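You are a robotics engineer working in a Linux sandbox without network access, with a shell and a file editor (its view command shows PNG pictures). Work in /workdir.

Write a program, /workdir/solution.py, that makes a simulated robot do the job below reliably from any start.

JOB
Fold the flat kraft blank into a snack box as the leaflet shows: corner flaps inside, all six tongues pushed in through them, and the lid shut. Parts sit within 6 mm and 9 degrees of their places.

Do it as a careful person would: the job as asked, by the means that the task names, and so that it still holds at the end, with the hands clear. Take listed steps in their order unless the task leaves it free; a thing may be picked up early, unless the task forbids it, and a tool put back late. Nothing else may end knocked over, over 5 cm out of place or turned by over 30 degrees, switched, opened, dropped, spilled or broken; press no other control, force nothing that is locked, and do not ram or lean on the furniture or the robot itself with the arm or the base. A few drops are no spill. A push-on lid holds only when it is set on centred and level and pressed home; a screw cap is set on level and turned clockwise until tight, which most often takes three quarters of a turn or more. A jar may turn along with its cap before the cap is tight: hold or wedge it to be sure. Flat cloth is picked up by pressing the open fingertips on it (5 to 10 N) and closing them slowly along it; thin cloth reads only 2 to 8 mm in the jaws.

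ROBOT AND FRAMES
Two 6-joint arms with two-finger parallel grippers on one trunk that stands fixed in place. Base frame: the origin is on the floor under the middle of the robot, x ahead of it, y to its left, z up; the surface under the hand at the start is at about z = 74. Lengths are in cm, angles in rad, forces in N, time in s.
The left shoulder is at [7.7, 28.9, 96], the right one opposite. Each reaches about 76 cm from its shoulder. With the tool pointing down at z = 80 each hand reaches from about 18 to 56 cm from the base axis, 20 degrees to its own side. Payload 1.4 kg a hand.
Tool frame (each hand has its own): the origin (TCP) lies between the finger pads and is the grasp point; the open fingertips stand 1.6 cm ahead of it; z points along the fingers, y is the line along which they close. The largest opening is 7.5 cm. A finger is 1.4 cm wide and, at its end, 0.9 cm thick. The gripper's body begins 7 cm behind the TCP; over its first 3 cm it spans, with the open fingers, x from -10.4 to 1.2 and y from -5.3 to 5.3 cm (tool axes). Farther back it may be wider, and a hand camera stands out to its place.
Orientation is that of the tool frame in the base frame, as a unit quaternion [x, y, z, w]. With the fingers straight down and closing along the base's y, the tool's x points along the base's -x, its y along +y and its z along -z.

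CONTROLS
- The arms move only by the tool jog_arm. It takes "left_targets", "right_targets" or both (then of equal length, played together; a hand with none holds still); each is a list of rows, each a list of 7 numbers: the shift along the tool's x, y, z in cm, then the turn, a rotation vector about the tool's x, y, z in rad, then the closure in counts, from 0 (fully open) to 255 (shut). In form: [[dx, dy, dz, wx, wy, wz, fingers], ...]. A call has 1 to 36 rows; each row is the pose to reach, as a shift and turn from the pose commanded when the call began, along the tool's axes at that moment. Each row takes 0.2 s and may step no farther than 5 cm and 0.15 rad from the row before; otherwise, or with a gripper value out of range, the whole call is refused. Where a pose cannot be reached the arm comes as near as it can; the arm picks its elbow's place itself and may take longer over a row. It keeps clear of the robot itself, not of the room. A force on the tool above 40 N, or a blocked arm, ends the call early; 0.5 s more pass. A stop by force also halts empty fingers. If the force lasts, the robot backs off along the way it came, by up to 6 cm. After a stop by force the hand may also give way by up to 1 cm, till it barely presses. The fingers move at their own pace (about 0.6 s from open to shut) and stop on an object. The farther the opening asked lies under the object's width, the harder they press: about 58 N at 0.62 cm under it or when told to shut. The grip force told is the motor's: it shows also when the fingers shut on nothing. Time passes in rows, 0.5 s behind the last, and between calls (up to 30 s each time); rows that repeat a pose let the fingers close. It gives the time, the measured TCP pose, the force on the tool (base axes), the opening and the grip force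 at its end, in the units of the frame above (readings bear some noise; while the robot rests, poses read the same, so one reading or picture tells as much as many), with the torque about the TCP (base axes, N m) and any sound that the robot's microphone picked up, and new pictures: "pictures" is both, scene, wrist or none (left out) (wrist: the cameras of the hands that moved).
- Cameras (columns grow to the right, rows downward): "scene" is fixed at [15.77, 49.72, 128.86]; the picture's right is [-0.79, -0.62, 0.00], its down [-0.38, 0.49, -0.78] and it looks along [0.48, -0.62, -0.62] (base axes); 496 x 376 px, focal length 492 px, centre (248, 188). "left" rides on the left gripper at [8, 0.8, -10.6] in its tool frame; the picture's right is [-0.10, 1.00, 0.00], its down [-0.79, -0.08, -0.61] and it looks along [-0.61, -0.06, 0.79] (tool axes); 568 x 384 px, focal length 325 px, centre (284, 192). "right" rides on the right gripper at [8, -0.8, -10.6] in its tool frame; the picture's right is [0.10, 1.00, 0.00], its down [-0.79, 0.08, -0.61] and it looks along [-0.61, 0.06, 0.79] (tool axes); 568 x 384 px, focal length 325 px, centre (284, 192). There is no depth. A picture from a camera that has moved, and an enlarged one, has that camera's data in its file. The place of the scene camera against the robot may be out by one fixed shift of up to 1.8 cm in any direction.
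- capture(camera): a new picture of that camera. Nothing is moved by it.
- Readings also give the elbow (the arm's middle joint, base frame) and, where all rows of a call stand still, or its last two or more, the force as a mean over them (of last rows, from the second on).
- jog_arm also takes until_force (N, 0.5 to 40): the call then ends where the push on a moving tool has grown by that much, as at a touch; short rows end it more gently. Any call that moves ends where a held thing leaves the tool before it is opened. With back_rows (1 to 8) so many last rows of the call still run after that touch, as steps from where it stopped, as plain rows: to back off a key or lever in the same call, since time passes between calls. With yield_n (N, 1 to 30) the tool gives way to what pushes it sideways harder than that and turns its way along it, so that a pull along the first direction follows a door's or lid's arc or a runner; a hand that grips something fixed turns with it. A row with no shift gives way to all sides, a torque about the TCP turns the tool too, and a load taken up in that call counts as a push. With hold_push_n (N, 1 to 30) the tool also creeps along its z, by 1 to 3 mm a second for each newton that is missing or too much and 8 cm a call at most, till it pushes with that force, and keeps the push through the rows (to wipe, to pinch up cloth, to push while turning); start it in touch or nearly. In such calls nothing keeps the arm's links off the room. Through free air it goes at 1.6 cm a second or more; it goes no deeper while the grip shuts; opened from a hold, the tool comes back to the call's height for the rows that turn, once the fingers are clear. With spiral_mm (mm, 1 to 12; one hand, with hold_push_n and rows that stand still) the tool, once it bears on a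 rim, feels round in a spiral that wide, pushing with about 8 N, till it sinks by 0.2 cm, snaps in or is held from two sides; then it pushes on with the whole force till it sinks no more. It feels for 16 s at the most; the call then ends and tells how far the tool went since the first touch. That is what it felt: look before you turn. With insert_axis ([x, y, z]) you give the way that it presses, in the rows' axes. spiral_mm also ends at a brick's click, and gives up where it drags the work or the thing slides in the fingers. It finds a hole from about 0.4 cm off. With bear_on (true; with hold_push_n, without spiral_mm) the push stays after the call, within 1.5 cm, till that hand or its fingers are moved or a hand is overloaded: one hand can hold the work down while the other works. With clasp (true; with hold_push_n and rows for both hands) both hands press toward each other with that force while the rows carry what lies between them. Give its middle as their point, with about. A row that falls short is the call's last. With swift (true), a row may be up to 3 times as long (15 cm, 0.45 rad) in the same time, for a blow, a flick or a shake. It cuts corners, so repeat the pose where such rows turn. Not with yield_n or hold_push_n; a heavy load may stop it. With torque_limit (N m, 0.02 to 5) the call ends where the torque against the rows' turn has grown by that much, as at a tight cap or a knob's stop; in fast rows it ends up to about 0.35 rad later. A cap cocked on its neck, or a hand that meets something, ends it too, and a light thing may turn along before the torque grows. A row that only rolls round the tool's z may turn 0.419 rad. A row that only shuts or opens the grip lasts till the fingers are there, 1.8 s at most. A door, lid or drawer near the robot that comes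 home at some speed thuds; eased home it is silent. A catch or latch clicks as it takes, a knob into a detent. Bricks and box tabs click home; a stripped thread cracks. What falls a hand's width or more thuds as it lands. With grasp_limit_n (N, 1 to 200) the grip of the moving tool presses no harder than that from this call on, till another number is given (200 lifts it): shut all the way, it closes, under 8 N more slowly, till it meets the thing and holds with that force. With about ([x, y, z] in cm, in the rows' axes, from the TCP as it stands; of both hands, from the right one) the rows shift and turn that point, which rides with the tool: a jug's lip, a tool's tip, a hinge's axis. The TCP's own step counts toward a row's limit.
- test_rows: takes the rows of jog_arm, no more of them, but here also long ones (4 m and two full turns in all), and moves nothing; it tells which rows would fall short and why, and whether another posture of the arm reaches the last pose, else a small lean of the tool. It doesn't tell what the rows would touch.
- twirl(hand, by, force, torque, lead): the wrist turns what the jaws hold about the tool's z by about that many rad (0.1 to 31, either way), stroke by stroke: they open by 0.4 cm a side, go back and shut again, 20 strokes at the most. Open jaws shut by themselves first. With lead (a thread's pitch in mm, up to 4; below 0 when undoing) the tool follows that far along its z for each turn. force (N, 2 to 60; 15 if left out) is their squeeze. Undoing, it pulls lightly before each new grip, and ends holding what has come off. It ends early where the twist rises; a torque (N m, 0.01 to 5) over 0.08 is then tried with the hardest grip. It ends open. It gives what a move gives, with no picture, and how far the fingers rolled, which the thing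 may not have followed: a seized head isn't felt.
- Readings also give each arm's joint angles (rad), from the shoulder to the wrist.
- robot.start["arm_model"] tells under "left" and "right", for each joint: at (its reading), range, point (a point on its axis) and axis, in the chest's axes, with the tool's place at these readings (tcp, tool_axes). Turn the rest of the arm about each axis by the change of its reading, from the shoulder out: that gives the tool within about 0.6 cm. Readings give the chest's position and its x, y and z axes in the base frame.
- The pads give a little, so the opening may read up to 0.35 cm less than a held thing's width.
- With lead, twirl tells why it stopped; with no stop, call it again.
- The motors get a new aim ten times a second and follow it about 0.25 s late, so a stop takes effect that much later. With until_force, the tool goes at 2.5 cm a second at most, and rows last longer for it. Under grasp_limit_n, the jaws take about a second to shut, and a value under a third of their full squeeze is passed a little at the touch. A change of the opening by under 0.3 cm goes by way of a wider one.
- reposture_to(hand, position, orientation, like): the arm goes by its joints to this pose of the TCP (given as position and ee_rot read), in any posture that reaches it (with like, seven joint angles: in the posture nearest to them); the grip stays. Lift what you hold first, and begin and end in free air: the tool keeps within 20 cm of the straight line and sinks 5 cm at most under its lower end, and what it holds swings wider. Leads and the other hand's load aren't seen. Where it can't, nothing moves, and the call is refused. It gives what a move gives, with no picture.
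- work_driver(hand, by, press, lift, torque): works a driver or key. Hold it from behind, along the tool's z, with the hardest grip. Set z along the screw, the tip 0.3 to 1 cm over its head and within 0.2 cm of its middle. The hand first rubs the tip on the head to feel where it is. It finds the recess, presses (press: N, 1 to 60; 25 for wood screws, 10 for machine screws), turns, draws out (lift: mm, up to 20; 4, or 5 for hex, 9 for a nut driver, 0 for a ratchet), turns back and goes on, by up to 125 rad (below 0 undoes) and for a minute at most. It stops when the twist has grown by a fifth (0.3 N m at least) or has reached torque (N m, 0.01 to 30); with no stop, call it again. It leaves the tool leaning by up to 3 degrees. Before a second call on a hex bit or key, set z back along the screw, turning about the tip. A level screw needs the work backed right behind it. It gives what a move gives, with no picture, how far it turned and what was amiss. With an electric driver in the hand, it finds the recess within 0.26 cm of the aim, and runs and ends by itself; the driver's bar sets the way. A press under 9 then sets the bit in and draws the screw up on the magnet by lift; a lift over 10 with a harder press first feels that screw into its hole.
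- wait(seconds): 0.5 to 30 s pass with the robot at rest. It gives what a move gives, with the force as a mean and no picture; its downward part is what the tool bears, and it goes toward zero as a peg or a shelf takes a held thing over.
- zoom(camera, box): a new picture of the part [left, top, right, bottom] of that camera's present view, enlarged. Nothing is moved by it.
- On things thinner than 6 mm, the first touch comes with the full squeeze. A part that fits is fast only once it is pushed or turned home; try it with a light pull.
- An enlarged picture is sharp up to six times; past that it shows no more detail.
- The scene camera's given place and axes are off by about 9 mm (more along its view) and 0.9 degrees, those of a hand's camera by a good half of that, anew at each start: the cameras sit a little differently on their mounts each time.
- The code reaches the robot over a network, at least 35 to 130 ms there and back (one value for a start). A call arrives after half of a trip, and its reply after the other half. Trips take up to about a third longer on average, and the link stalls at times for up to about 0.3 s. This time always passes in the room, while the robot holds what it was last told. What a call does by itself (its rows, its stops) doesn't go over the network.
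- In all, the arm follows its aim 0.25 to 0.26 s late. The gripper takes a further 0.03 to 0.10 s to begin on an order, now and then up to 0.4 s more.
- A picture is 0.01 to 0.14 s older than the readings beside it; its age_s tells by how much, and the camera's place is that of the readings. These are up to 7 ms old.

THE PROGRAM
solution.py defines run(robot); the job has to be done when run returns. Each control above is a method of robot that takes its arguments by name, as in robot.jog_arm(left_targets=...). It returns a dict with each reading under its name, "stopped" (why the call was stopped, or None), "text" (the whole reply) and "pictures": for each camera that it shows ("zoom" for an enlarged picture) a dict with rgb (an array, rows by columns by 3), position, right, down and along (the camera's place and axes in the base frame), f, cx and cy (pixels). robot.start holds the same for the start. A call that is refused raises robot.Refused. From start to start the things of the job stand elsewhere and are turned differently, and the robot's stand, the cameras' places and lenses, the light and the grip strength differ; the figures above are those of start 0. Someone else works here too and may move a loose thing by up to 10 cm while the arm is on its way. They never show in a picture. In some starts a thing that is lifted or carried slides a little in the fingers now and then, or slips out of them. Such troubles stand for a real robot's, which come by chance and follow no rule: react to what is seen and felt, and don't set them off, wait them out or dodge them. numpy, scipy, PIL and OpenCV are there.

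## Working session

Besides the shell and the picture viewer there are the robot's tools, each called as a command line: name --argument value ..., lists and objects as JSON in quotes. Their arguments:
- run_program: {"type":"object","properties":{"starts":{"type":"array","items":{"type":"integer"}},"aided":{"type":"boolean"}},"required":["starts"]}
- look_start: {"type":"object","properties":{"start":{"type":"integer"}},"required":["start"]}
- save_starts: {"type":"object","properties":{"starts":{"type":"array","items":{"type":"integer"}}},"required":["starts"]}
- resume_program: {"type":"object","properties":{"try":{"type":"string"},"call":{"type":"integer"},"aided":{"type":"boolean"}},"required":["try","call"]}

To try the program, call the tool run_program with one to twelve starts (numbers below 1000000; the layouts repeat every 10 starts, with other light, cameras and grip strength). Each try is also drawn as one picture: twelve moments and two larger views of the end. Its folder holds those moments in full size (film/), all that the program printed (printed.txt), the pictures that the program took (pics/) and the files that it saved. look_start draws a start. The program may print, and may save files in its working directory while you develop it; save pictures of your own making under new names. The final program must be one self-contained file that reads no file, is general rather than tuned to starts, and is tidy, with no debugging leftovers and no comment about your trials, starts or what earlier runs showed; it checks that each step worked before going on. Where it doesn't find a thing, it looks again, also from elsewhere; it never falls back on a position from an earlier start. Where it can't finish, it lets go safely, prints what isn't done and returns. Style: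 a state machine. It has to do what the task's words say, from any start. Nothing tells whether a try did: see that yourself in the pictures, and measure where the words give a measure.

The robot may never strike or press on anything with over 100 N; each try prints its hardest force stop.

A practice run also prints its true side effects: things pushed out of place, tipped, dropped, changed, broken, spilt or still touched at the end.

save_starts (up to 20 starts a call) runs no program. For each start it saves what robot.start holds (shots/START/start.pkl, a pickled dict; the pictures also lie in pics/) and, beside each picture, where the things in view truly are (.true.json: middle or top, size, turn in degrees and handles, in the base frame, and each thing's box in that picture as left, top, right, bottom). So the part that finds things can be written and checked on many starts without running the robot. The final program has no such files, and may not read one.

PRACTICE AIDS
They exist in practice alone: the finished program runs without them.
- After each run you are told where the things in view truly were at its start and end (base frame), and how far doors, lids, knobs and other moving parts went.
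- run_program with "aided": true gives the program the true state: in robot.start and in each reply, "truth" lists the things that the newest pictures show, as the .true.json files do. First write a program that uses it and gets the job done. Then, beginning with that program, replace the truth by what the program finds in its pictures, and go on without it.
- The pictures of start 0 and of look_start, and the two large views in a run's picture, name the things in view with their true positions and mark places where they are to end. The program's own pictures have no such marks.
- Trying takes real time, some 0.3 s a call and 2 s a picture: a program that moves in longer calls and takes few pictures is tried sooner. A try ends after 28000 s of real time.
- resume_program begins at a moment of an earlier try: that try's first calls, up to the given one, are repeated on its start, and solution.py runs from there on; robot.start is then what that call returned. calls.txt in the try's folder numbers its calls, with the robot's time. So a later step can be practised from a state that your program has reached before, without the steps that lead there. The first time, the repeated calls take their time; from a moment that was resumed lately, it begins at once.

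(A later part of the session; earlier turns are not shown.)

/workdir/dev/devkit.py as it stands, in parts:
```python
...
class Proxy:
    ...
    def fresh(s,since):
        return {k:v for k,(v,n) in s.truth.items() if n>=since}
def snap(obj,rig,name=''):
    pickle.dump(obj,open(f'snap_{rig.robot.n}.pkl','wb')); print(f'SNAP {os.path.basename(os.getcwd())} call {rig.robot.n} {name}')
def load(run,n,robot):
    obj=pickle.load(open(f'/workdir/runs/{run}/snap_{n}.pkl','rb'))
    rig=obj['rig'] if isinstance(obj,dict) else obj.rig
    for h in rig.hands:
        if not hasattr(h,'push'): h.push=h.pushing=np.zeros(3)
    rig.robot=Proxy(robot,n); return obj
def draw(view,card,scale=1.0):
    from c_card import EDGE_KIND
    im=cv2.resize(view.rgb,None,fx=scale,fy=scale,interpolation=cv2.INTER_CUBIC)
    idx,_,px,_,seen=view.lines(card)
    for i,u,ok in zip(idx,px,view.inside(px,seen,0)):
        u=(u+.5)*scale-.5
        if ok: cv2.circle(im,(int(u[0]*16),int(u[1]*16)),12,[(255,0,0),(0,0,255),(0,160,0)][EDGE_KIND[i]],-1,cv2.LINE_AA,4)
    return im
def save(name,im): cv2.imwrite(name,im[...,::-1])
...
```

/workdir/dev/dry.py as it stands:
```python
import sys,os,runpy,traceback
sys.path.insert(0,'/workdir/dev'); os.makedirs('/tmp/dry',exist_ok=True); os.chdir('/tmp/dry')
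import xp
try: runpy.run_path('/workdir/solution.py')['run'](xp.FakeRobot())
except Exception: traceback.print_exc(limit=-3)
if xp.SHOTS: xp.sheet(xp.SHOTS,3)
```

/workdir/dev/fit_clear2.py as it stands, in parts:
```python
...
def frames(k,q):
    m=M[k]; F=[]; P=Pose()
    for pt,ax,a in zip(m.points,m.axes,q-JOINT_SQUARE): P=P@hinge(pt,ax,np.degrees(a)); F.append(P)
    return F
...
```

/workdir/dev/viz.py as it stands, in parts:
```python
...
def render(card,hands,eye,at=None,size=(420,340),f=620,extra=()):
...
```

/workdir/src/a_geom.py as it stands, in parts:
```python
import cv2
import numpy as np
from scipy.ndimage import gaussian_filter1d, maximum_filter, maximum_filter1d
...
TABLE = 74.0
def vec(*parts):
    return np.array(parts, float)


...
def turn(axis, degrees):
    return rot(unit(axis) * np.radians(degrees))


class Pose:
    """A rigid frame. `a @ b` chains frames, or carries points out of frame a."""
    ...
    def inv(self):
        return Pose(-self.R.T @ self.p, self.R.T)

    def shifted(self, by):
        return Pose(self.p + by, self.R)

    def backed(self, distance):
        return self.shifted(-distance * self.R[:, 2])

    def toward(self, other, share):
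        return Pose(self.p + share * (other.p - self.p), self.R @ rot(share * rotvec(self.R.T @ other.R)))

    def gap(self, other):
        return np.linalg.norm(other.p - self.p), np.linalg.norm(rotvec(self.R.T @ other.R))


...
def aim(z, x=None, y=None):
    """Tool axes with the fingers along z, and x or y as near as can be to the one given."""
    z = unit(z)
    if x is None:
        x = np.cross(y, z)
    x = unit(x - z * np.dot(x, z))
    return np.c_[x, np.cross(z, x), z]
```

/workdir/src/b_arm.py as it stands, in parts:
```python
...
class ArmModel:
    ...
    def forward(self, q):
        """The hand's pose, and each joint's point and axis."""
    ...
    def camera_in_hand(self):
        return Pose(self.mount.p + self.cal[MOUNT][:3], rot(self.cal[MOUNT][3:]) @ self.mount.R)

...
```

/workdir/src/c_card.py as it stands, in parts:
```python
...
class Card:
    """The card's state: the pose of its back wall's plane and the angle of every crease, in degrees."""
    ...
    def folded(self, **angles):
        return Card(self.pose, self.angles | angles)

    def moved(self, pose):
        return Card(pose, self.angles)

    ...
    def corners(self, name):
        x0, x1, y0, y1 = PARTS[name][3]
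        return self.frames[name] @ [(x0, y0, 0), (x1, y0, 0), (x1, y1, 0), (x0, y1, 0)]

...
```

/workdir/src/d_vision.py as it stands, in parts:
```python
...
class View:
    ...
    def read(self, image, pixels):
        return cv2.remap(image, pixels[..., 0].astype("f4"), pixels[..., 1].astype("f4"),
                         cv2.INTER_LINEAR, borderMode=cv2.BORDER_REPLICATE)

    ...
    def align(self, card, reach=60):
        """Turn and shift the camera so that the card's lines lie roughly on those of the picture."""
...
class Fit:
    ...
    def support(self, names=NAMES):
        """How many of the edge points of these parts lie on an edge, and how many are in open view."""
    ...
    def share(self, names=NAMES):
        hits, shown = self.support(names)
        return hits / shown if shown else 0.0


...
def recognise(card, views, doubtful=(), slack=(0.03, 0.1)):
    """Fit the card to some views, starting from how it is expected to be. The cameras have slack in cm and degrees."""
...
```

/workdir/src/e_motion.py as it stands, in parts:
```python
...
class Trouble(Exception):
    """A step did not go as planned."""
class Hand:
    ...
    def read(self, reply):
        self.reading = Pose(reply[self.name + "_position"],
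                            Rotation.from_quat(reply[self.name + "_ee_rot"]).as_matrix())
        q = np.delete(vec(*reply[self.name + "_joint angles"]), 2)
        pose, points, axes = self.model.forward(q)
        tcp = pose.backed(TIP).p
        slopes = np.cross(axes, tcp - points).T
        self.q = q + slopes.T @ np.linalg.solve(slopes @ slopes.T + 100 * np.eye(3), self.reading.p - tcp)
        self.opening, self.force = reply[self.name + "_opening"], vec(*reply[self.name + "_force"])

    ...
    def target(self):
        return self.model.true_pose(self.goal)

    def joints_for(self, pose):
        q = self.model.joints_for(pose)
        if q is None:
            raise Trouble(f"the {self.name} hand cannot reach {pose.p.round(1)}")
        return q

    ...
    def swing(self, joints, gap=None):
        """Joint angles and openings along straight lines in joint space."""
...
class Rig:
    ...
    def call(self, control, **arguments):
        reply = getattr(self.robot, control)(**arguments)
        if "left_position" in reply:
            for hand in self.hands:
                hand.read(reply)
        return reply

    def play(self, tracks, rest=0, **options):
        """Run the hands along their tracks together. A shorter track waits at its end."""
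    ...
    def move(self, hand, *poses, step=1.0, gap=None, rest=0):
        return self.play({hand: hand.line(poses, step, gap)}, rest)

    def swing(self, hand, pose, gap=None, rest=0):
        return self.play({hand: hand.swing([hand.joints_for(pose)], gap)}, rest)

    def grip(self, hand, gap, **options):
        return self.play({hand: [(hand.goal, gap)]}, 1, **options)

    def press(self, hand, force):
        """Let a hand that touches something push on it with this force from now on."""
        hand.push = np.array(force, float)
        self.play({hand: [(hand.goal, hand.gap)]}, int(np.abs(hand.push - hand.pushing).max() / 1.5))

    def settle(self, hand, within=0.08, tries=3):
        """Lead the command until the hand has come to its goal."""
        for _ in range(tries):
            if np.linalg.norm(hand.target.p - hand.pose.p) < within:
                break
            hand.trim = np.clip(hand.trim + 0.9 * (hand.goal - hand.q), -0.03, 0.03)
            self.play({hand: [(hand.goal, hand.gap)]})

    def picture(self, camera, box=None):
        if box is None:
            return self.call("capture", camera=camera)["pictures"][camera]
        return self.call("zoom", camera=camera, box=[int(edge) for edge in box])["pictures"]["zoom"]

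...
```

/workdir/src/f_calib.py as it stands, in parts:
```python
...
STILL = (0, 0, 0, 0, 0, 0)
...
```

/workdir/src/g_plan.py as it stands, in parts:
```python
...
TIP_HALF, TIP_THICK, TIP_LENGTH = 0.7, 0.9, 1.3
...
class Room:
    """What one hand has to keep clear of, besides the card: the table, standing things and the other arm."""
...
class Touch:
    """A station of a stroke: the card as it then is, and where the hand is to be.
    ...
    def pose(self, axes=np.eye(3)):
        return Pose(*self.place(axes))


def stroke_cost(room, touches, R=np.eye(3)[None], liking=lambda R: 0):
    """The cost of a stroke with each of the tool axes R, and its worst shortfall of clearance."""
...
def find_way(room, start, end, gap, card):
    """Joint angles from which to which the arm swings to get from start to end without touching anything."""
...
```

```bash
cd /workdir; cat > src/h_work.py <<'E'
from g_plan import *  # DEV

# ---------------------------------------------------------------- strokes

MIRROR = np.diag([1.0, -1, 1])
ONE_FINGER = 2.5  # The opening at which one finger works alone.


def held(hand, heading, dip, roll):
    """Tool axes from the left hand's heading, dip and roll in degrees; the right hand's are their mirror image."""
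    R = turn(Z, heading) @ turn(Y, dip - 90) @ DOWN @ turn(Z, roll)
    return R if hand.model.side > 0 else MIRROR @ R @ MIRROR


def grid(hand, headings, dips, rolls):
    return np.array([held(hand, heading, dip, roll) for heading in headings for dip in dips for roll in rolls])


def lower_finger(R):
    return -np.sign(R[2, 1])


def on_panel(name, along, inset):
    """A point of a panel: so far along its crease from the middle, and so far in from its outer edge."""
    _, point, way, (x0, x1, y0, y1) = PARTS[name]
    length = (x1 - x0) * abs(way[0]) + (y1 - y0) * abs(way[1])
    return vec(*point) + (length - inset) * vec(*way) + along * np.abs(way[::-1])


def bearing(card, name, point, **options):
    """The station at which the fingertips bear on the outside of a panel."""
    return Touch(card, card.at(name, point, -0.05), -card.frames[name].R[:, 2], without=(name,), **options)


def carry(card, name, point, **options):
    """The station at which the jaws lie on both sides of a panel. The stroke's axes are then the panel's own."""
    return Touch(card, card.at(name, point), ride=card.frames[name].R, without=(name,), **options)


def glide(start, goal, count, lead=1.8):
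    """Poses of the card from start to goal, with the shift ahead of the turn."""
    return [Pose(start.toward(goal, min(1, lead * t)).p, start.toward(goal, t).R) for t in np.linspace(0, 1, count)]


def pinch_axes(name, slants):
    """Axes, in a panel's frame, of jaws that take its outer edge, at these slants in degrees."""
    way = vec(*PARTS[name][2], 0)
    return np.array([turn(Z, slant) @ aim(-way, y=side * Z) for slant in slants for side in (1, -1)])


def slip_under(card, name, along, finger, depth=0.6):
    """Stations at which one finger comes down beside a panel's outer edge and slides under it."""
    def station(inset, height, **options):
        x, y, _ = card.at(name, on_panel(name, along, inset))
        return Touch(card, vec(x, y, TABLE + height), Z, ONE_FINGER, finger, **options)
    edge = card.at(name, on_panel(name, along, 0))[2] - TABLE
    low = max(0.08, edge - 1.3)
    return [station(-1.3, edge + 1.5), station(-1.3, low), station(depth, low, without=(name,))]


class Lift:
    """A stroke in which the side of the shut fingers bears on a panel's edge, lifts it and lays the panel over.

    The cards are the states that it goes through. The hand dips along the crease and leans outward, in degrees."""

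    def __init__(self, hand, cards, name, along, dip, lean):
        first, side, edge = cards[0], hand.model.side, on_panel(name, along, 0)
        self.out = first.pose.R @ (*PARTS[name][2], 0)
        heading = turn(Z, np.degrees(np.arctan2(-self.out[0] * side, self.out[1] * side)))

        def slope(card):
            way = card.frames[name].R @ (*PARTS[name][2], 0)
            return np.degrees(np.arctan2(way[2], way @ self.out)) if way[2] > -0.1 or way @ self.out > 0 else 180

        def axes(card):
            leaning = np.interp(slope(card), (30, 90, 150, 180), (-2, lean, lean, 0))
            return heading @ turn(X, -side * leaning) @ held(hand, 0, dip, 0)

        def on_edge(card, away=0.0, up=0.0):
            point = card.at(name, edge) + (TIP_THICK + away) * self.out + (up - below) * Z
            return Touch(card, point, Z, ride=axes(card), without=(name,))

        below = np.clip(first.at(name, edge)[2] - TABLE - 0.03, 0, 0.8)
        self.on_table = below < 0.8
        self.above, self.beside = on_edge(first, 0.9, 2.5), on_edge(first, 0.9)
        self.rise = [on_edge(card) for card in cards if slope(card) <= 45] or [on_edge(first)]
        self.over = [bearing(card, name, on_panel(name, along, 0.8), ride=axes(card))
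                     for card in cards if slope(card) > 55]
        self.stations = [self.beside, on_edge(first, -1.5), self.rise[-1]] + self.over[::-3]


def tongue_clamp(hand, card, tongue, bend, slant, depth, gap=None, back=0.0):
    """The station at which the jaws hold the strip between a tongue's root and the panel's edge.

    One finger lies on the tongue, at `bend` degrees to the panel, its corner so deep past the root."""
    panel, root, way, _ = PARTS[tongue]
    frame, way = card.folded(**{tongue: bend}).frames[tongue], vec(*way, 0)
    strip = np.abs(on_panel(panel, 0, 0)[0] - root[0])
    width = 0.08 + strip * np.sin(np.radians(bend)) + 0.08 * np.cos(np.radians(bend))
    axes = aim(way, y=-hand.model.side * Z) @ turn(Y, -slant)
    across = np.cross(axes[:, 1], way)
    short, long = depth * np.tan(np.radians(slant)), depth / np.tan(np.radians(slant))
    corner = vec(*root, 0) + depth * way + across * (min(long, 2 * TIP_HALF / np.cos(np.radians(slant)) - short) - short) / 2
    return Touch(card, frame @ (corner + (width / 2 - 0.08) * Z), gap=width if gap is None else gap,
                 lead=(TIP_HALF, 0, back), ride=frame.R @ axes, without=(panel,))


# ---------------------------------------------------------------- the hands at the card

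class Work:
    """What the hands do at the card. With the lid toward the robot, the left hand has the card's right side."""

    def __init__(self, rig, card, things):
        self.rig, self.card, self.things = rig, card, things

    def hand_at(self, name):
        return self.rig.left if name[-1] == "R" else self.rig.right

    def room(self, hand, beside=None):
        """What the hand has to keep clear of, with the other hand where it is, or at some stations."""
        other = self.rig.other(hand)
        places = [(other.goal, other.gap)] if beside is None else [(other.joints_for(p), gap) for p, gap in beside]
        return Room(hand, self.things, other, places)

    def alone(self, hand):
        return [(self.parked(self.rig.other(hand)), SHUT)]

    def choose(self, hand, touches, choices, liking=lambda R: 0, beside=None):
        """The best of some tool axes for a stroke."""
        cost, worst = stroke_cost(self.room(hand, beside), touches, choices, liking)
        best = np.argmin(cost)
        DEV.say("choose", hand, touches[0].ride @ choices[best], cost[best], worst[best])  # DEV
        if not np.isfinite(cost[best]):
            raise Trouble(f"the {hand.name} hand has no way to reach the card")
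        return choices[best]

    def pick(self, hand, strokes, beside=None):
        """The best of some strokes, each given with its stations and a cost of its own."""
        room = self.room(hand, beside)
        costs = [stroke_cost(room, stations)[0][0] + cost for _, stations, cost in strokes]
        if not np.isfinite(min(costs)):
            raise Trouble(f"the {hand.name} hand has no way to reach the card")
        DEV.say("pick", hand, strokes[np.argmin(costs)][1][0].ride, min(costs), stroke_cost(room, strokes[np.argmin(costs)][1])[1][0])  # DEV
        return strokes[np.argmin(costs)][0]

    def go(self, hand, pose, gap=SHUT):
        end = hand.joints_for(pose)
        if np.abs(end - hand.goal).max() > 1e-3 or gap != hand.gap:
            way = find_way(self.room(hand), hand.goal, end, max(gap, hand.gap), self.card)
            if way is None:
                raise Trouble(f"the {hand.name} hand finds no free way")
            self.rig.play({hand: hand.swing(way, gap)})

    def follow(self, hand, touches, axes=np.eye(3), step=1.0, rest=0):
        """Run through the stations, and take the card to be as at the last."""
        self.rig.move(hand, *[touch.pose(axes) for touch in touches], step=step, rest=rest)
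        self.card = touches[-1].card

    def parked(self, hand):
        return Pose((33, 24 * hand.model.side, 90), held(hand, -20, 75, 0))

    def park(self, hand):
        self.go(hand, self.parked(hand))

    def withdraw(self, hand, distance=3.0):
        hand.push = np.zeros(3)
        self.rig.move(hand, hand.target.backed(distance), step=0.7)

    def pin(self, hand, cards, name, point, beside, force=12):
        """Press on a panel that lies on the table, so that it stays there while the other hand works beside."""
        touches = [Touch(card, card.at(name, point, 0.03), Z) for card in cards]
        axes = self.choose(hand, touches, grid(hand, range(-90, 1, 15), (35, 45, 55, 65, 75), range(-120, 121, 30)),
                           beside=beside)
        self.park(self.rig.other(hand))
        self.go(hand, touches[0].pose(axes).shifted(3 * Z))
        self.follow(hand, touches[:1], axes, step=0.7)
        self.rig.press(hand, -force * Z)

    def unpin(self, hand):
        self.rig.press(hand, 0 * Z)
        self.rig.move(hand, hand.target.backed(1.5).shifted(2 * Z))

    def survey(self, focus, doubtful=()):
        """Look at the card with both hands, about a panel's middle, and fit its state."""
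        views = []
        for hand in self.rig.hands:
            self.park(hand)
        for hand in self.rig.hands:
            eye, nominal = hand.model.camera_in_hand(), held(hand, -65, 78, 0)
            touch = Touch(self.card, self.card.corners(focus).mean(0) + 2 * hand.model.side * Y, lead=eye @ (0, -6, 28))
            axes = self.choose(hand, [touch], grid(hand, range(-95, -15, 15), (62, 70, 78, 86), (-15, 0, 15)),
                               lambda R: 2 * (3 - (R * nominal).sum((1, 2))))
            self.go(hand, touch.pose(axes))
            views.append(self.rig.view(hand))
        if DEV.fake: return  # DEV
        fit = recognise(self.card, views, doubtful)
        DEV.fitted(self, fit)  # DEV
        if fit.share() < 0.75:
            raise Trouble("the card is not to be seen")
        self.card = fit.card

    def sight(self, hand, free=()):
        """The card as this hand sees it from where it is, which takes out what its arm's model misses there."""
        view = self.rig.view(hand)
        if DEV.fake: return self.card  # DEV
        believed = view.pose
        view.align(self.card, 40)
        view.prior = view.pose
        fit = Fit(self.card, [view], STILL, dict.fromkeys(free, 4), (0.5, 0.5, 0.5, 2, 2, 2))
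        error = view.pose @ believed.inv()
        DEV.sighted(self, hand, fit, error, free)  # DEV
        if fit.share() < 0.75 or np.linalg.norm(error @ hand.pose.p - hand.pose.p) > 1.2:
            raise Trouble("the card is not where it was")
        return fit.card.moved(error.inv() @ fit.card.pose)

    def plan_lift(self, hand, cards, name, alongs=(0,), leans=(30, 45)):
        lifts = [(Lift(hand, cards, name, along, dip, lean), -0.01 * lean - 0.005 * dip)
                 for along in alongs for dip in (50, 60, 70, 80) for lean in leans]
        return self.pick(hand, [(lift, lift.stations, cost) for lift, cost in lifts], self.alone(hand))

    def lift(self, hand, lift, force=3.0):
        """Make a lifting stroke, up to its last station."""
        rig, offset = self.rig, np.zeros(3)
        self.go(hand, lift.above.pose())
        if lift.on_table:
            rig.move(hand, lift.beside.pose().shifted(-0.5 * Z), step=0.6, rest=1)
            offset = np.clip(hand.pose.p[2] - lift.beside.pose().p[2], -0.5, 0.5) * Z
            hand.push = -0.8 * Z
        rig.move(hand, *[touch.pose().shifted(offset) for touch in (lift.beside, lift.rise[0])], step=0.5)
        rig.press(hand, hand.push / 2 - force * lift.out)
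        DEV.note("edge", offset[2], (hand.pose.p - hand.target.p) @ lift.out, (hand.pose.p - hand.target.p)[2])  # DEV
        hand.push = 0.8 * Z - force * lift.out
        rig.move(hand, *[touch.pose().shifted(offset) for touch in lift.rise], step=0.4)
        DEV.note("risen", (hand.pose.p - hand.target.p) @ lift.out, (hand.pose.p - hand.target.p)[2])  # DEV
        hand.push = 0 * Z
        self.follow(hand, lift.over, step=0.8, rest=1)

    def fold(self, name, last, pin_at, flatten=None, beside=()):
        """Lay a side panel or a flap over to the last angle, so that it springs back to stand about upright."""
        hand = self.hand_at(name)
        other, before = self.rig.other(hand), self.card
        flat = before.folded(**{flatten: 0}) if flatten else before
        cards = [flat.folded(**{name: angle}) for angle in np.linspace(flat.angles[name], last, 17)]
        lift = self.plan_lift(hand, cards, name)
        self.pin(other, [flat, cards[-1]], PARTS[name][0], pin_at,
                 [(touch.pose(), touch.gap) for touch in lift.stations + list(beside)])
        self.lift(hand, lift)
        self.rig.settle(hand)
        DEV.truth("over", name); DEV.shot(self)  # DEV
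        self.rig.call("wait", seconds=4)
        rest = 0.83 * last - 38
        self.follow(hand, [touch for touch in lift.over[::-1] if touch.card.angles[name] > rest - 15])
        self.card = before.folded(**{name: rest})
        self.withdraw(hand)

    def wall_clamp(self, card, tongue, angle, dip, **options):
        """The clamping station on a side wall that stands at an angle, with the fingers at a dip."""
        wall, flap = PARTS[tongue][0], "frontflap" + tongue[-1]
        card = card.folded(**{wall: angle, flap: max(angle, card.angles[flap])})
        return tongue_clamp(self.hand_at(tongue), card, tongue, angle - dip, 25, 0.7, **options)

    def crease(self, tongue, bend, leave_at=52, dip=40):
        """Bend a side wall's tongue in by swinging the wall in the jaws, and leave the wall leaning out."""
        rig, hand, wall, before = self.rig, self.hand_at(tongue), PARTS[tongue][0], self.card
        first = min(dip, before.angles[wall] - 25)
        self.go(hand, self.wall_clamp(before, tongue, before.angles[wall], first, gap=ONE_FINGER, back=2.5).pose(), ONE_FINGER)
        rig.settle(hand)
        seen = self.sight(hand, [wall])
        start, end, back = (seen.angles[wall], first), (bend + dip, dip), (leave_at, leave_at - 20)

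        def stations(a, b):
            return [self.wall_clamp(seen, tongue, *both) for both in np.linspace(a, b, 7)]

        self.follow(hand, stations(start, end)[:1], step=0.4, rest=1)
        rig.settle(hand)
        rig.grip(hand, SHUT, grasp_limit_n=8)
        DEV.truth("clamped", wall, tongue, hand=hand)  # DEV
        self.follow(hand, stations(start, end)[1:], step=0.5, rest=1)
        rig.settle(hand)
        DEV.truth("swept", wall, tongue, hand=hand); DEV.shot(self)  # DEV
        rig.call("wait", seconds=3)
        self.follow(hand, stations(end, back)[1:], step=0.6, rest=1)
        DEV.truth("back", wall, tongue, hand=hand)  # DEV
        rig.grip(hand, 1.6)
        self.withdraw(hand, 2.5)
        self.card = before.folded(**{wall: leave_at + 6, tongue: 65})
        DEV.truth("out", wall, tongue, hand=hand)  # DEV

    def drag(self, goal):
        """Take the flat blank by a raised panel and slide it toward a pose, as far as one grip goes."""
        rig, card, plans = self.rig, self.card, []
        path = glide(card.pose, goal, 19)
        for hand, name, along in ((rig.right, "wallL", 0), (rig.left, "wallR", 0), (rig.right, "front", -4),
                                  (rig.right, "front", 0), (rig.right, "front", 4)):
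            room, point, raised = self.room(hand, self.alone(hand)), on_panel(name, along, 1.0), card.folded(**{name: 50})
            stations = [carry(raised.moved(pose), name, point, gap=ONE_FINGER) for pose in path]
            choices = pinch_axes(name, (-30, -15, 0, 15, 30))
            costs = np.maximum.accumulate([stroke_cost(room, [touch], choices)[0] for touch in stations[::2]])
            for k, axes in enumerate(choices):
                count, lying = np.sum(costs[:, k] < 1), stations[0].ride @ axes
                if count > 1:
                    under = slip_under(card, name, along, lower_finger(lying))
                    cost = stroke_cost(room, under, lying[None])[0][0] + costs[count - 1, k] - count + 0.3 * abs(k // 2 - 2)
                    plans.append((cost, hand, name, point, axes, lying, under, stations[:2 * count - 1]))
        if not plans:
            raise Trouble("no hand can take hold of the blank")
        _, hand, name, point, axes, lying, under, stations = min(plans, key=lambda plan: plan[0])
        DEV.say("drag %s %d" % (name, len(stations)), hand, lying, 0, 0)  # DEV
        other = rig.other(hand)
        self.pin(other, [card], "floor", (-0.2 * point[0], 3),
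                 [(under[1].pose(lying), ONE_FINGER), (stations[0].pose(axes), ONE_FINGER)], 8)
        self.go(hand, under[0].pose(lying), ONE_FINGER)
        self.follow(hand, under[1:2], lying, rest=1)
        rig.settle(hand)
        self.follow(hand, under[2:] + [bearing(card.folded(**{name: angle}), name, point, gap=ONE_FINGER,
                                               finger=lower_finger(lying)) for angle in (22, 30, 38)], lying, 0.6)
        self.follow(hand, stations[:1], axes, 0.6, 1)
        rig.grip(hand, SHUT, grasp_limit_n=25)
        self.unpin(other)
        self.park(other)
        self.follow(hand, stations[1:], axes, 1.5, 1)
        DEV.shot(self)  # DEV
        rig.grip(hand, ONE_FINGER)
        self.withdraw(hand)
        self.card = card.moved(self.card.pose)
E
python3 - <<'E'
s=open('/workdir/src/a_geom.py').read()
s=s.replace("import cv2\n","from devhook import DEV  # DEV\nimport cv2\n",1)
open('/workdir/src/a_geom.py','w').write(s)
E
cat > src/devhook.py <<'E'
"""Development-only printing and checking against the truth."""
import numpy as np, time, pickle
class D:
    fake=False; rig=None; shots=[]; verbose=True; looks=True; off=None; t0=time.time()
    def say(s,tag,hand,R,cost,worst):
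        if s.verbose or worst>0.3:
            import xp; print(f'   {tag} {hand.name[0].upper()} {xp.aer(hand.model.side,R)} {cost:.1f}/{worst:.1f}')
    def note(s,tag,*v): print('  ',tag,*[np.round(x,2) if not isinstance(x,str) else x for x in v])
    def true(s,n=None):
        r=s.rig.robot; t=r.fresh(r.n if n is None else n)
        if 'back' in t: t['floor']=t.pop('back')
        return t
    def truth(s,tag,*names,hand=None):
        if not s.looks or s.fake or s.rig.robot.box is None: return
        r=s.rig.robot; n=r.n+1; s.rig.picture(hand.name if hand else 'scene'); t=s.true(n); b=r.box
        print('  ',tag,*[f'{k}={t.get(k,"?")}' for k in names],f"box={b[0]['centre']} {b[0]['yaw']} t{b[0]['tilt']}" if b[1]>=n else '',f'gap={hand.opening}' if hand else '')
    def shot(s,w,eye=(-45,-10,30)):
        if s.fake:
            import viz; s.shots.append(viz.render(w.card,[(h.pose,h.gap) for h in w.rig.hands],eye,at=w.card.corners('back').mean(0)+[3,0,5]))
    def fitted(s,w,fit):
        import devkit; from a_geom import rotvec
        r=w.rig.robot; t=s.true(r.n-4); c=fit.card; F=c.frames['floor']
        show=[f"{n}={a:.0f}"+(f"({t[n]:.0f})" if n in t and abs(t[n]-a)>1.5 else '' if n in t else '?') for n,a in c.angles.items() if abs(a-w.card.angles[n])>2 or abs(t.get(n,a)-a)>2.5]
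        print(f'  SEEN {r.n} t={time.time()-s.t0:.0f}',fit.support(),np.round(c.pose.p[:2],1),'%.1f'%np.degrees(np.arctan2(F.R[1,0],F.R[0,0])),*show)
        devkit.save(f'seen_{r.n}.png',np.hstack([devkit.draw(v,c,1.2) for v in fit.views]))
        for v in fit.views: v.fields={}
        pickle.dump((w.card,[(v.rgb,v.f,v.centre,v.prior) for v in fit.views],t),open(f'seen_{r.n}.pkl','wb'))
    def sighted(s,w,hand,fit,error,free):
        import devkit
        print('   sight',fit.support(),np.round(error@hand.pose.p-hand.pose.p,2),*[round(fit.card.angles[n],1) for n in free])
        devkit.save(f'sight_{w.rig.robot.n}.png',devkit.draw(fit.views[0],fit.card,1.5))
DEV=D()
E
cat > dev/xp.py <<'E'
"""Experiment helpers."""
from viz import *
from h_work import *
from devhook import DEV
def collar(x,y):
    a=np.linspace(0,6.28,60); return np.array([(x+7.7*np.cos(t),y+7.7*np.sin(t),z) for t in a for z in (75.5,77.4)])
class FakeRobot:
    """Follows commands exactly; for dry runs."""
    Refused=RuntimeError
    def __init__(s): s.start={}; s.hands=None; s.fake=True
    def bind(s,rig):
        s.rig=rig; s.P={h.name:h.sent for h in rig.hands}; s.g={h.name:h.gap for h in rig.hands}; s.frames=[]; s.rows=0
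    def reply(s):
        r=dict(stopped=None,text='',pictures={})
        for h in s.rig.hands:
            n=h.name; q=h.goal; P=h.model.forward(q)[0].backed(TIP)
            r.update({n+'_position':P.p,n+'_ee_rot':Rotation.from_matrix(P.R).as_quat(),n+'_joint angles':np.insert(q,2,0),n+'_opening':h.gap,n+'_force':np.zeros(3)})
        return r
    def jog_arm(s,**k):
        s.rows+=len(k.get('left_targets') or k.get('right_targets')); return s.reply()
    def wait(s,**k): return s.reply()
    def capture(s,camera,**k):
        p=dict(rgb=np.zeros((4,4,3),'u1'),f=300,cx=2,cy=2)
        return dict(stopped=None,text='',pictures={camera:p,'zoom':p})
    zoom=capture
def start(run,n,robot):
    o=load(run,n,robot); DEV.rig=o['rig']
    if isinstance(robot,FakeRobot): robot.bind(o['rig']); DEV.fake=True
    return o
def aer(s,R):
    h=type('H',(),dict(model=type('M',(),dict(side=1))))
    R=R if s>0 else MIRROR@R@MIRROR; z=R[:,2]; az=np.degrees(np.arctan2(z[1],z[0])); el=np.degrees(np.arcsin(-z[2])); r=held(h,az,el,0).T@R
    return tuple(int(round(v)) for v in (az,el,np.degrees(np.arctan2(r[1,0],r[0,0]))))
def suf(h): return 'R' if h.model.side>0 else 'L'
def keep(w): snap(dict(rig=w.rig,card=(w.card.pose,w.card.angles),things=w.things),w.rig)
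def resume(run,n,robot,cls=Work):
    o=start(run,n,robot); return cls(o['rig'],Card(*o['card']),o['things'])
E
sed -i 's/xp.SHOTS/xp.DEV.shots/g' dev/dry.py
cat > solution.py <<'E'
import sys
sys.path.insert(0,'/workdir/dev')
from xp import *
def run(robot):
    o=start('008_start7',70,robot); rig=o['rig']; L,R=rig.hands; DEV.verbose=DEV.fake
    w=Work(rig,Card(o['cal'].card.pose,AS_CUT),collar(43.5,-30)); goal=Pose((46,0,74.03),turn(Z,90))
    for _ in range(3):
        if w.card.pose.gap(goal)[1]<.12: break
        w.drag(goal); w.survey('floor')
    keep(w)
    for name,parent,y in (('frontflap','front',-8.9),('backflap','back',8.9)):
        for n,s in SIDES.items():
            for _ in range(3):
                if w.card.angles[name+n]>80: break
                w.fold(name+n,152,(-2*s,y),parent); w.unpin(rig.other(w.hand_at(n))); w.survey('floor',[name+n])
    keep(w)
    for n,bends in (('R',(58,64)),('L',(70,64))):
        T=('fronttongue'+n,'backtongue'+n)
        w.fold('wall'+n,138,(-2.5*SIDES[n],0),beside=[w.wall_clamp(w.card,t,104,40) for t in T])
        for t,b in zip(T,bends): w.crease(t,b)
        w.unpin(rig.other(w.hand_at(n))); w.survey('floor',T+('wall'+n,)); keep(w)
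E
time python3 dev/dry.py | cut -c1-200 | grep -v -E "edge|risen"
```

```text
   drag front 11 R (-47, 42, -59) 0.0/0.0
   choose L (-90, 75, 0) -0.3/-0.9
   choose L (-65, 78, 0) -0.3/-4.5
   choose R (-65, 62, 0) -0.1/-3.2
   drag wallL 19 R (-27, 48, -73) 0.0/0.0
   choose L (-90, 75, 0) -0.3/-0.9
   choose L (-65, 78, 0) -0.3/-4.5
   choose R (-65, 62, 0) -0.1/-3.2
SNAP dry call 110 
   pick R (5, 70, 6) -1.0/-0.8
   choose L (-45, 65, -30) -0.2/-0.8
   choose L (-65, 78, 0) -0.3/-4.5
   choose R (-65, 62, 0) -0.1/-3.2
   pick L (11, 80, 11) -1.1/-0.9
   choose R (-30, 55, 90) -0.1/-0.4
   choose L (-65, 78, 0) -0.3/-4.5
   choose R (-65, 62, 0) -0.1/-3.2
   pick R (5, 70, 6) -1.0/-0.8
   choose L (-90, 65, -90) -0.2/-0.8
   choose L (-65, 78, 0) -0.3/-4.5
   choose R (-65, 62, 0) -0.1/-3.2
   pick L (5, 70, 6) -1.0/-0.8
   choose R (-90, 75, -90) -0.1/-0.4
   choose L (-65, 78, 0) -0.3/-4.5
   choose R (-65, 62, 0) -0.1/-3.2
SNAP dry call 194 
   pick L (5, 70, 6) -1.1/-1.0
   choose R (-45, 65, -30) -0.2/-0.8
   choose L (-65, 78, 0) -0.3/-4.5
   choose R (-65, 62, 0) -0.1/-3.2
SNAP dry call 232 
   pick R (5, 70, 6) -1.1/-1.0
   choose L (-15, 65, -30) -0.2/-0.8
   choose L (-65, 78, 0) -0.3/-4.5
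   choose R (-65, 62, 0) -0.1/-3.2
SNAP dry call 270 
real	0m52.904s
user	0m50.529s
sys	0m1.806s
```

resume_program --try "008_start7" --call 70 --aided true

```text
start 7: the program ran to its end; ended at 950 s after 413 calls; force stops 0; side effects: none; picture: runs/046_start7/film.png
truly, at the start (base frame, cm): kraft snack box middle [44.6, -4.2, 74.0], turned -1.0 degrees; kraft snack box left back tongue middle [33.1, 0.0, 75.0], turned to -0.0 degrees (shut 65.0, open 0.0); kraft snack box left lid skirt middle [36.1, 13.9, 74.3], turned to 12.0 degrees (shut 90.0, open 0.0); kraft snack box left back corner flap middle [36.3, 4.5, 74.0], turned to 0.0 degrees (shut 90.0, open 0.0); kraft snack box left lid tongue middle [35.9, 17.7, 74.4], turned to -0.0 degrees (shut 36.0, open 0.0); kraft snack box left front corner flap middle [34.7, -12.6, 74.7], turned to -0.0 degrees (shut 90.0, open 0.0); kraft snack box left front tongue middle [32.9, -7.8, 75.0], turned to -0.0 degrees (shut 65.0, open 0.0); kraft snack box left lid corner flap middle [36.1, 21.2, 74.3], turned to -0.0 degrees (shut 90.0, open 0.0); kraft snack box left wall middle [34.7, -4.0, 74.7], turned to 11.9 degrees (shut 90.0, open 0.0); kraft snack box front wall middle [44.3, -13.0, 74.7], turned to 11.8 degrees (shut 90.0, open 0.0); kraft snack box lid middle [45.0, 13.7, 74.0], turned to -0.0 degrees (shut 90.0, open 0.0); kraft snack box back wall middle [44.8, 4.7, 74.0], turned to -0.0 degrees (shut 90.0, open 0.0); large gold collar middle [43.5, -30.0, 75.7], turned -90.0 degrees; kraft snack box lid lip middle [45.2, 21.0, 74.4], turned to 12.0 degrees (shut 90.0, open 0.0); kraft snack box right front corner flap middle [54.0, -13.1, 74.7], turned to -0.0 degrees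 (shut 90.0, open 0.0); kraft snack box right back corner flap middle [53.2, 4.0, 74.0], turned to 0.0 degrees (shut 90.0, open 0.0)
truly, at the end (base frame, cm): kraft snack box middle [46.3, -0.1, 74.0], turned 90.0 degrees; kraft snack box left back tongue middle [42.4, -8.8, 78.7], turned to 43.8 degrees (shut 65.0, open 0.0); kraft snack box right back tongue middle [42.4, 8.8, 78.6], turned to 45.0 degrees (shut 65.0, open 0.0); kraft snack box left wall middle [46.3, -8.4, 76.7], turned to 62.7 degrees (shut 90.0, open 0.0); kraft snack box right front tongue middle [50.2, 8.9, 78.5], turned to 29.9 degrees (shut 65.0, open 0.0); kraft snack box right wall middle [46.3, 8.3, 76.7], turned to 60.3 degrees (shut 90.0, open 0.0); kraft snack box left front tongue middle [50.2, -8.8, 79.0], turned to 64.6 degrees (shut 65.0, open 0.0); kraft snack box left back corner flap middle [37.8, -8.5, 74.1], turned to 0.6 degrees (shut 90.0, open 0.0); kraft snack box right back corner flap middle [37.8, 6.8, 75.8], turned to 83.8 degrees (shut 90.0, open 0.0); kraft snack box right front corner flap middle [54.4, 6.8, 77.4], turned to 88.2 degrees (shut 90.0, open 0.0); kraft snack box back wall middle [37.4, -0.1, 74.1], turned to 0.9 degrees (shut 90.0, open 0.0); kraft snack box left front corner flap middle [54.9, -9.7, 74.6], turned to 0.2 degrees (shut 90.0, open 0.0); kraft snack box left lid skirt middle [28.3, -9.1, 74.3], turned to 12.0 degrees (shut 90.0, open 0.0); kraft snack box front wall middle [55.1, -0.1, 74.6], turned to 9.9 degrees (shut 90.0, open 0.0); large gold collar middle [43.5, -30.0, 75.7], turned -90.0 degrees; kraft snack box right lid skirt middle [28.3, 8.8, 74.3], turned to 12.0 degrees (shut 90.0, open 0.0)
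truly, parts that move: kraft snack box left back tongue turns from 65 (shut) to 0 (open) degrees: -0 at the start, -0 to 87 on the way, 43.8 at the end; kraft snack box left lid skirt turns from 90 (shut) to 0 (open) degrees: 12 at the start, 12 to 12 on the way, 12 at the end; kraft snack box left back corner flap turns from 90 (shut) to 0 (open) degrees: 0 at the start, 0 to 0.7 on the way, 0.6 at the end; kraft snack box left lid tongue turns from 36 (shut) to 0 (open) degrees: -0 at the start, -0 to -0 on the way, -0 at the end; kraft snack box left front corner flap turns from 90 (shut) to 0 (open) degrees: -0 at the start, -0.2 to 0.4 on the way, 0.2 at the end; kraft snack box left front tongue turns from 65 (shut) to 0 (open) degrees: -0 at the start, -0 to 113.8 on the way, 64.6 at the end; kraft snack box left lid corner flap turns from 90 (shut) to 0 (open) degrees: -0 at the start, -0.1 to -0 on the way, -0.1 at the end; kraft snack box left wall turns from 90 (shut) to 0 (open) degrees: 11.9 at the start, 11.8 to 138 on the way, 62.7 at the end
=[46.3, -0.1, 74.0] 91.0 t0 
  SEEN 282 t=386 (1198, 1221) [45.5  0.5] 91.3 backflapL=0
   edge -0.16 -1.79 0.33
   risen -2.04 0.73
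   over backflapR=0.6 box=[46.2, -0.1, 74.0] 91.0 t0 
  SEEN 307 t=430 (1191, 1206) [45.5  0.5] 91.4 backflapR=1
   edge -0.16 -0.41 0.08
   risen -0.84 0.49
   over backflapR=18.8 box=[46.2, -0.1, 74.0] 91.0 t0 
  SEEN 331 t=470 (1209, 1217) [45.4  0.5] 91.3 backflapR=19
   edge 0.0 -0.46 0.03
   risen -1.84 0.72
   over backflapR=143.4 box=[46.2, -0.1, 74.0] 91.0 t0 
  SEEN 355 t=513 (1148, 1165) [45.4  0.5] 91.3 backflapR=85
SNAP 046_start7 call 355 
   edge 0.0 -0.47 -0.01
   risen -1.62 0.54
   over wallR=136.8 box=[46.2, -0.1, 74.0] 91.0 t0 
   sight (137, 150) [ 0.25 -0.08 -0.23] 78.3
   clamped wallR=81.1 fronttongueR=58.9 box=[46.2, -0.1, 74.0] 90.0 t0 gap=0.54
   swept wallR=97.5 fronttongueR=111.8 box=[46.2, -0.1, 74.0] 90.0 t0 gap=0.64
   back wallR=38.2 fronttongueR=8.4 box=[46.3, -0.2, 74.0] 89.0 t0 gap=0.01
   out wallR=60.1 fronttongueR=29.7 box=[46.3, -0.2, 74.0] 89.0 t0 gap=1.6
   sight (143, 164) [-0.11  0.18  0.23] 59.0
   clamped wallR=50.5 backtongueR=27.4 box=[46.3, -0.2, 74.0] 89.0 t0 gap=0.22
   swept wallR=100.3 backtongueR=88.5 box=[46.3, -0.2, 74.0] 89.0 t0 gap=0.63
   back wallR=49.2 backtongueR=27.6 box=[46.3, -0.2, 74.0] 89.0 t0 gap=0.24
   out wallR=60.1 backtongueR=44.9 box=[46.3, -0.2, 74.0] 89.0 t0 gap=1.56
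  SEEN 419 t=612 (1138, 1180) [45.5  0.4] 90.1 front=10 wallR=55(60) fronttongueR=65(30) backtongueR=65(45)
SNAP 046_start7 call 419 
   edge 0.0 -0.41 0.23
   risen -1.04 0.62
   over wallL=137.9 box=[46.2, -0.1, 74.0] 90.0 t0 
   sight (111, 115) [0.05 0.09 0.01] 81.5
   clamped wallL=82.6 fronttongueL=? box=[46.2, -0.1, 74.0] 90.0 t0 gap=0.56
   swept wallL=107.7 fronttongueL=113.4 box=[46.3, -0.1, 74.0] 90.0 t0 gap=0.62
   back wallL=50.3 fronttongueL=42.8 box=[46.3, -0.1, 74.0] 90.0 t0 gap=0.26
   out wallL=62.7 fronttongueL=? box=[46.3, -0.1, 74.0] 90.0 t0 gap=1.55
   sight (98, 111) [-0.    0.02 -0.06] 57.8
   clamped wallL=57.8 backtongueL=41.7 box=[46.3, -0.1, 74.0] 90.0 t0 gap=0.3
   swept wallL=99.4 backtongueL=86.9 box=[46.3, -0.1, 74.0] 90.0 t0 gap=0.63
   back wallL=49.0 backtongueL=26.8 box=[46.3, -0.1, 74.0] 90.0 t0 gap=0.23
   out wallL=62.7 backtongueL=43.8 box=[46.3, -0.1, 74.0] 90.0 t0 gap=1.56
  SEEN 483 t=715 (1019, 1082) [45.5  0.5] 90.7 wallL=51(63) fronttongueL=-2(65) backtongueL=35(44) wallR=55(60) fronttongueR=65(30) backtongueR=65(45)
SNAP 046_start7 call 483
```

```bash
cd /workdir; cat > dev/pr.sh <<'E'
#!/bin/bash
# print the newest (or given) run's output, compactly
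d=${1:-$(ls -d /workdir/runs/* | tail -1)}; [ -d "$d" ] || d=$(ls -d /workdir/runs/$1* | head -1)
sed 's/np.float64//g; s/, 74.[01]\]/]/; s/ t0//' $d/printed.txt | grep -v -E '^(left|right)_(ee_rot|moment|gripper|elbow|opening|force)|^chest|joints allow|^\s+[~^]+$|frozen runpy|robot_link|runpy.run_path' | cut -c1-${W:-170}
E
chmod +x dev/pr.sh; dev/pr.sh
```

```text
  SEEN 93 t=72 (1379, 1398) [45.1  0.1] 47.9 front=25 skirtL=10(12)
  SEEN 116 t=108 (1208, 1267) [46.   0.5] 91.0 lid=-2 wallL=14(25) skirtL=12 backtongueL=28(-0)
SNAP 046_start7 call 116 
   edge -0.08 -1.8 0.12
   risen -2.33 0.5
   over frontflapL=0.1 box=[46.5, -0.1, 74.2] 91.0 t2 
  SEEN 140 t=148 (1154, 1254) [45.8  0.5] 91.2 front=8 wallL=17(25) frontflapL=49(0) fronttongueL=36(-0) backtongueL=27(-0)
   edge 0.0 -1.8 0.21
   risen -1.76 0.41
   over frontflapL=0.1 box=[46.5, -0.1] 91.0 t1 
  SEEN 164 t=187 (1207, 1232) [45.7  0.5] 91.4 wallL=24 frontflapL=0 fronttongueL=2(-0) backtongueL=26(-0)
   edge -0.09 -1.45 0.13
   risen -2.23 0.55
   over frontflapL=0.1 box=[46.3, -0.1, 74.2] 91.0 t1 
  SEEN 189 t=229 (1189, 1206) [45.6  0.5] 91.5 frontflapL=0 backtongueL=0
   edge -0.09 -0.48 0.1
   risen -1.19 0.86
   over frontflapR=150.8 box=[46.4, -0.1, 74.2] 91.0 t1 
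  SEEN 212 t=270 (1163, 1176) [45.6  0.5] 91.3
   edge -0.1 -1.71 0.44
   risen -2.18 0.98
   over backflapL=0.4 box=[46.3, -0.1] 91.0 
  SEEN 235 t=306 (1251, 1270) [45.5  0.5] 91.3 lid=-1 backflapL=0
   edge -0.1 -1.71 0.38
   risen -2.16 0.98
   over backflapL=0.1 box=[46.3, -0.1] 91.0 
  SEEN 259 t=346 (1244, 1261) [45.5  0.4] 91.3 backflapL=0
   edge -0.12 -1.39 0.42
   risen -2.08 1.0
   over backflapL=0.2 box=[46.3, -0.1] 91.0 
  SEEN 282 t=386 (1198, 1221) [45.5  0.5] 91.3 backflapL=0
   edge -0.16 -1.79 0.33
   risen -2.04 0.73
   over backflapR=0.6 box=[46.2, -0.1] 91.0 
  SEEN 307 t=430 (1191, 1206) [45.5  0.5] 91.4 backflapR=1
   edge -0.16 -0.41 0.08
   risen -0.84 0.49
   over backflapR=18.8 box=[46.2, -0.1] 91.0 
  SEEN 331 t=470 (1209, 1217) [45.4  0.5] 91.3 backflapR=19
   edge 0.0 -0.46 0.03
   risen -1.84 0.72
   over backflapR=143.4 box=[46.2, -0.1] 91.0 
  SEEN 355 t=513 (1148, 1165) [45.4  0.5] 91.3 backflapR=85
SNAP 046_start7 call 355 
   edge 0.0 -0.47 -0.01
   risen -1.62 0.54
   over wallR=136.8 box=[46.2, -0.1] 91.0 
   sight (137, 150) [ 0.25 -0.08 -0.23] 78.3
   clamped wallR=81.1 fronttongueR=58.9 box=[46.2, -0.1] 90.0 gap=0.54
   swept wallR=97.5 fronttongueR=111.8 box=[46.2, -0.1] 90.0 gap=0.64
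   back wallR=38.2 fronttongueR=8.4 box=[46.3, -0.2] 89.0 gap=0.01
   out wallR=60.1 fronttongueR=29.7 box=[46.3, -0.2] 89.0 gap=1.6
   sight (143, 164) [-0.11  0.18  0.23] 59.0
   clamped wallR=50.5 backtongueR=27.4 box=[46.3, -0.2] 89.0 gap=0.22
   swept wallR=100.3 backtongueR=88.5 box=[46.3, -0.2] 89.0 gap=0.63
   back wallR=49.2 backtongueR=27.6 box=[46.3, -0.2] 89.0 gap=0.24
   out wallR=60.1 backtongueR=44.9 box=[46.3, -0.2] 89.0 gap=1.56
  SEEN 419 t=612 (1138, 1180) [45.5  0.4] 90.1 front=10 wallR=55(60) fronttongueR=65(30) backtongueR=65(45)
SNAP 046_start7 call 419 
   edge 0.0 -0.41 0.23
   risen -1.04 0.62
   over wallL=137.9 box=[46.2, -0.1] 90.0 
   sight (111, 115) [0.05 0.09 0.01] 81.5
   clamped wallL=82.6 fronttongueL=? box=[46.2, -0.1] 90.0 gap=0.56
   swept wallL=107.7 fronttongueL=113.4 box=[46.3, -0.1] 90.0 gap=0.62
   back wallL=50.3 fronttongueL=42.8 box=[46.3, -0.1] 90.0 gap=0.26
   out wallL=62.7 fronttongueL=? box=[46.3, -0.1] 90.0 gap=1.55
   sight (98, 111) [-0.    0.02 -0.06] 57.8
   clamped wallL=57.8 backtongueL=41.7 box=[46.3, -0.1] 90.0 gap=0.3
   swept wallL=99.4 backtongueL=86.9 box=[46.3, -0.1] 90.0 gap=0.63
   back wallL=49.0 backtongueL=26.8 box=[46.3, -0.1] 90.0 gap=0.23
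   out wallL=62.7 backtongueL=43.8 box=[46.3, -0.1] 90.0 gap=1.56
  SEEN 483 t=715 (1019, 1082) [45.5  0.5] 90.7 wallL=51(63) fronttongueL=-2(65) backtongueL=35(44) wallR=55(60) fronttongueR=65(30) backtongueR=65(45)
SNAP 046_start7 call 483 
```

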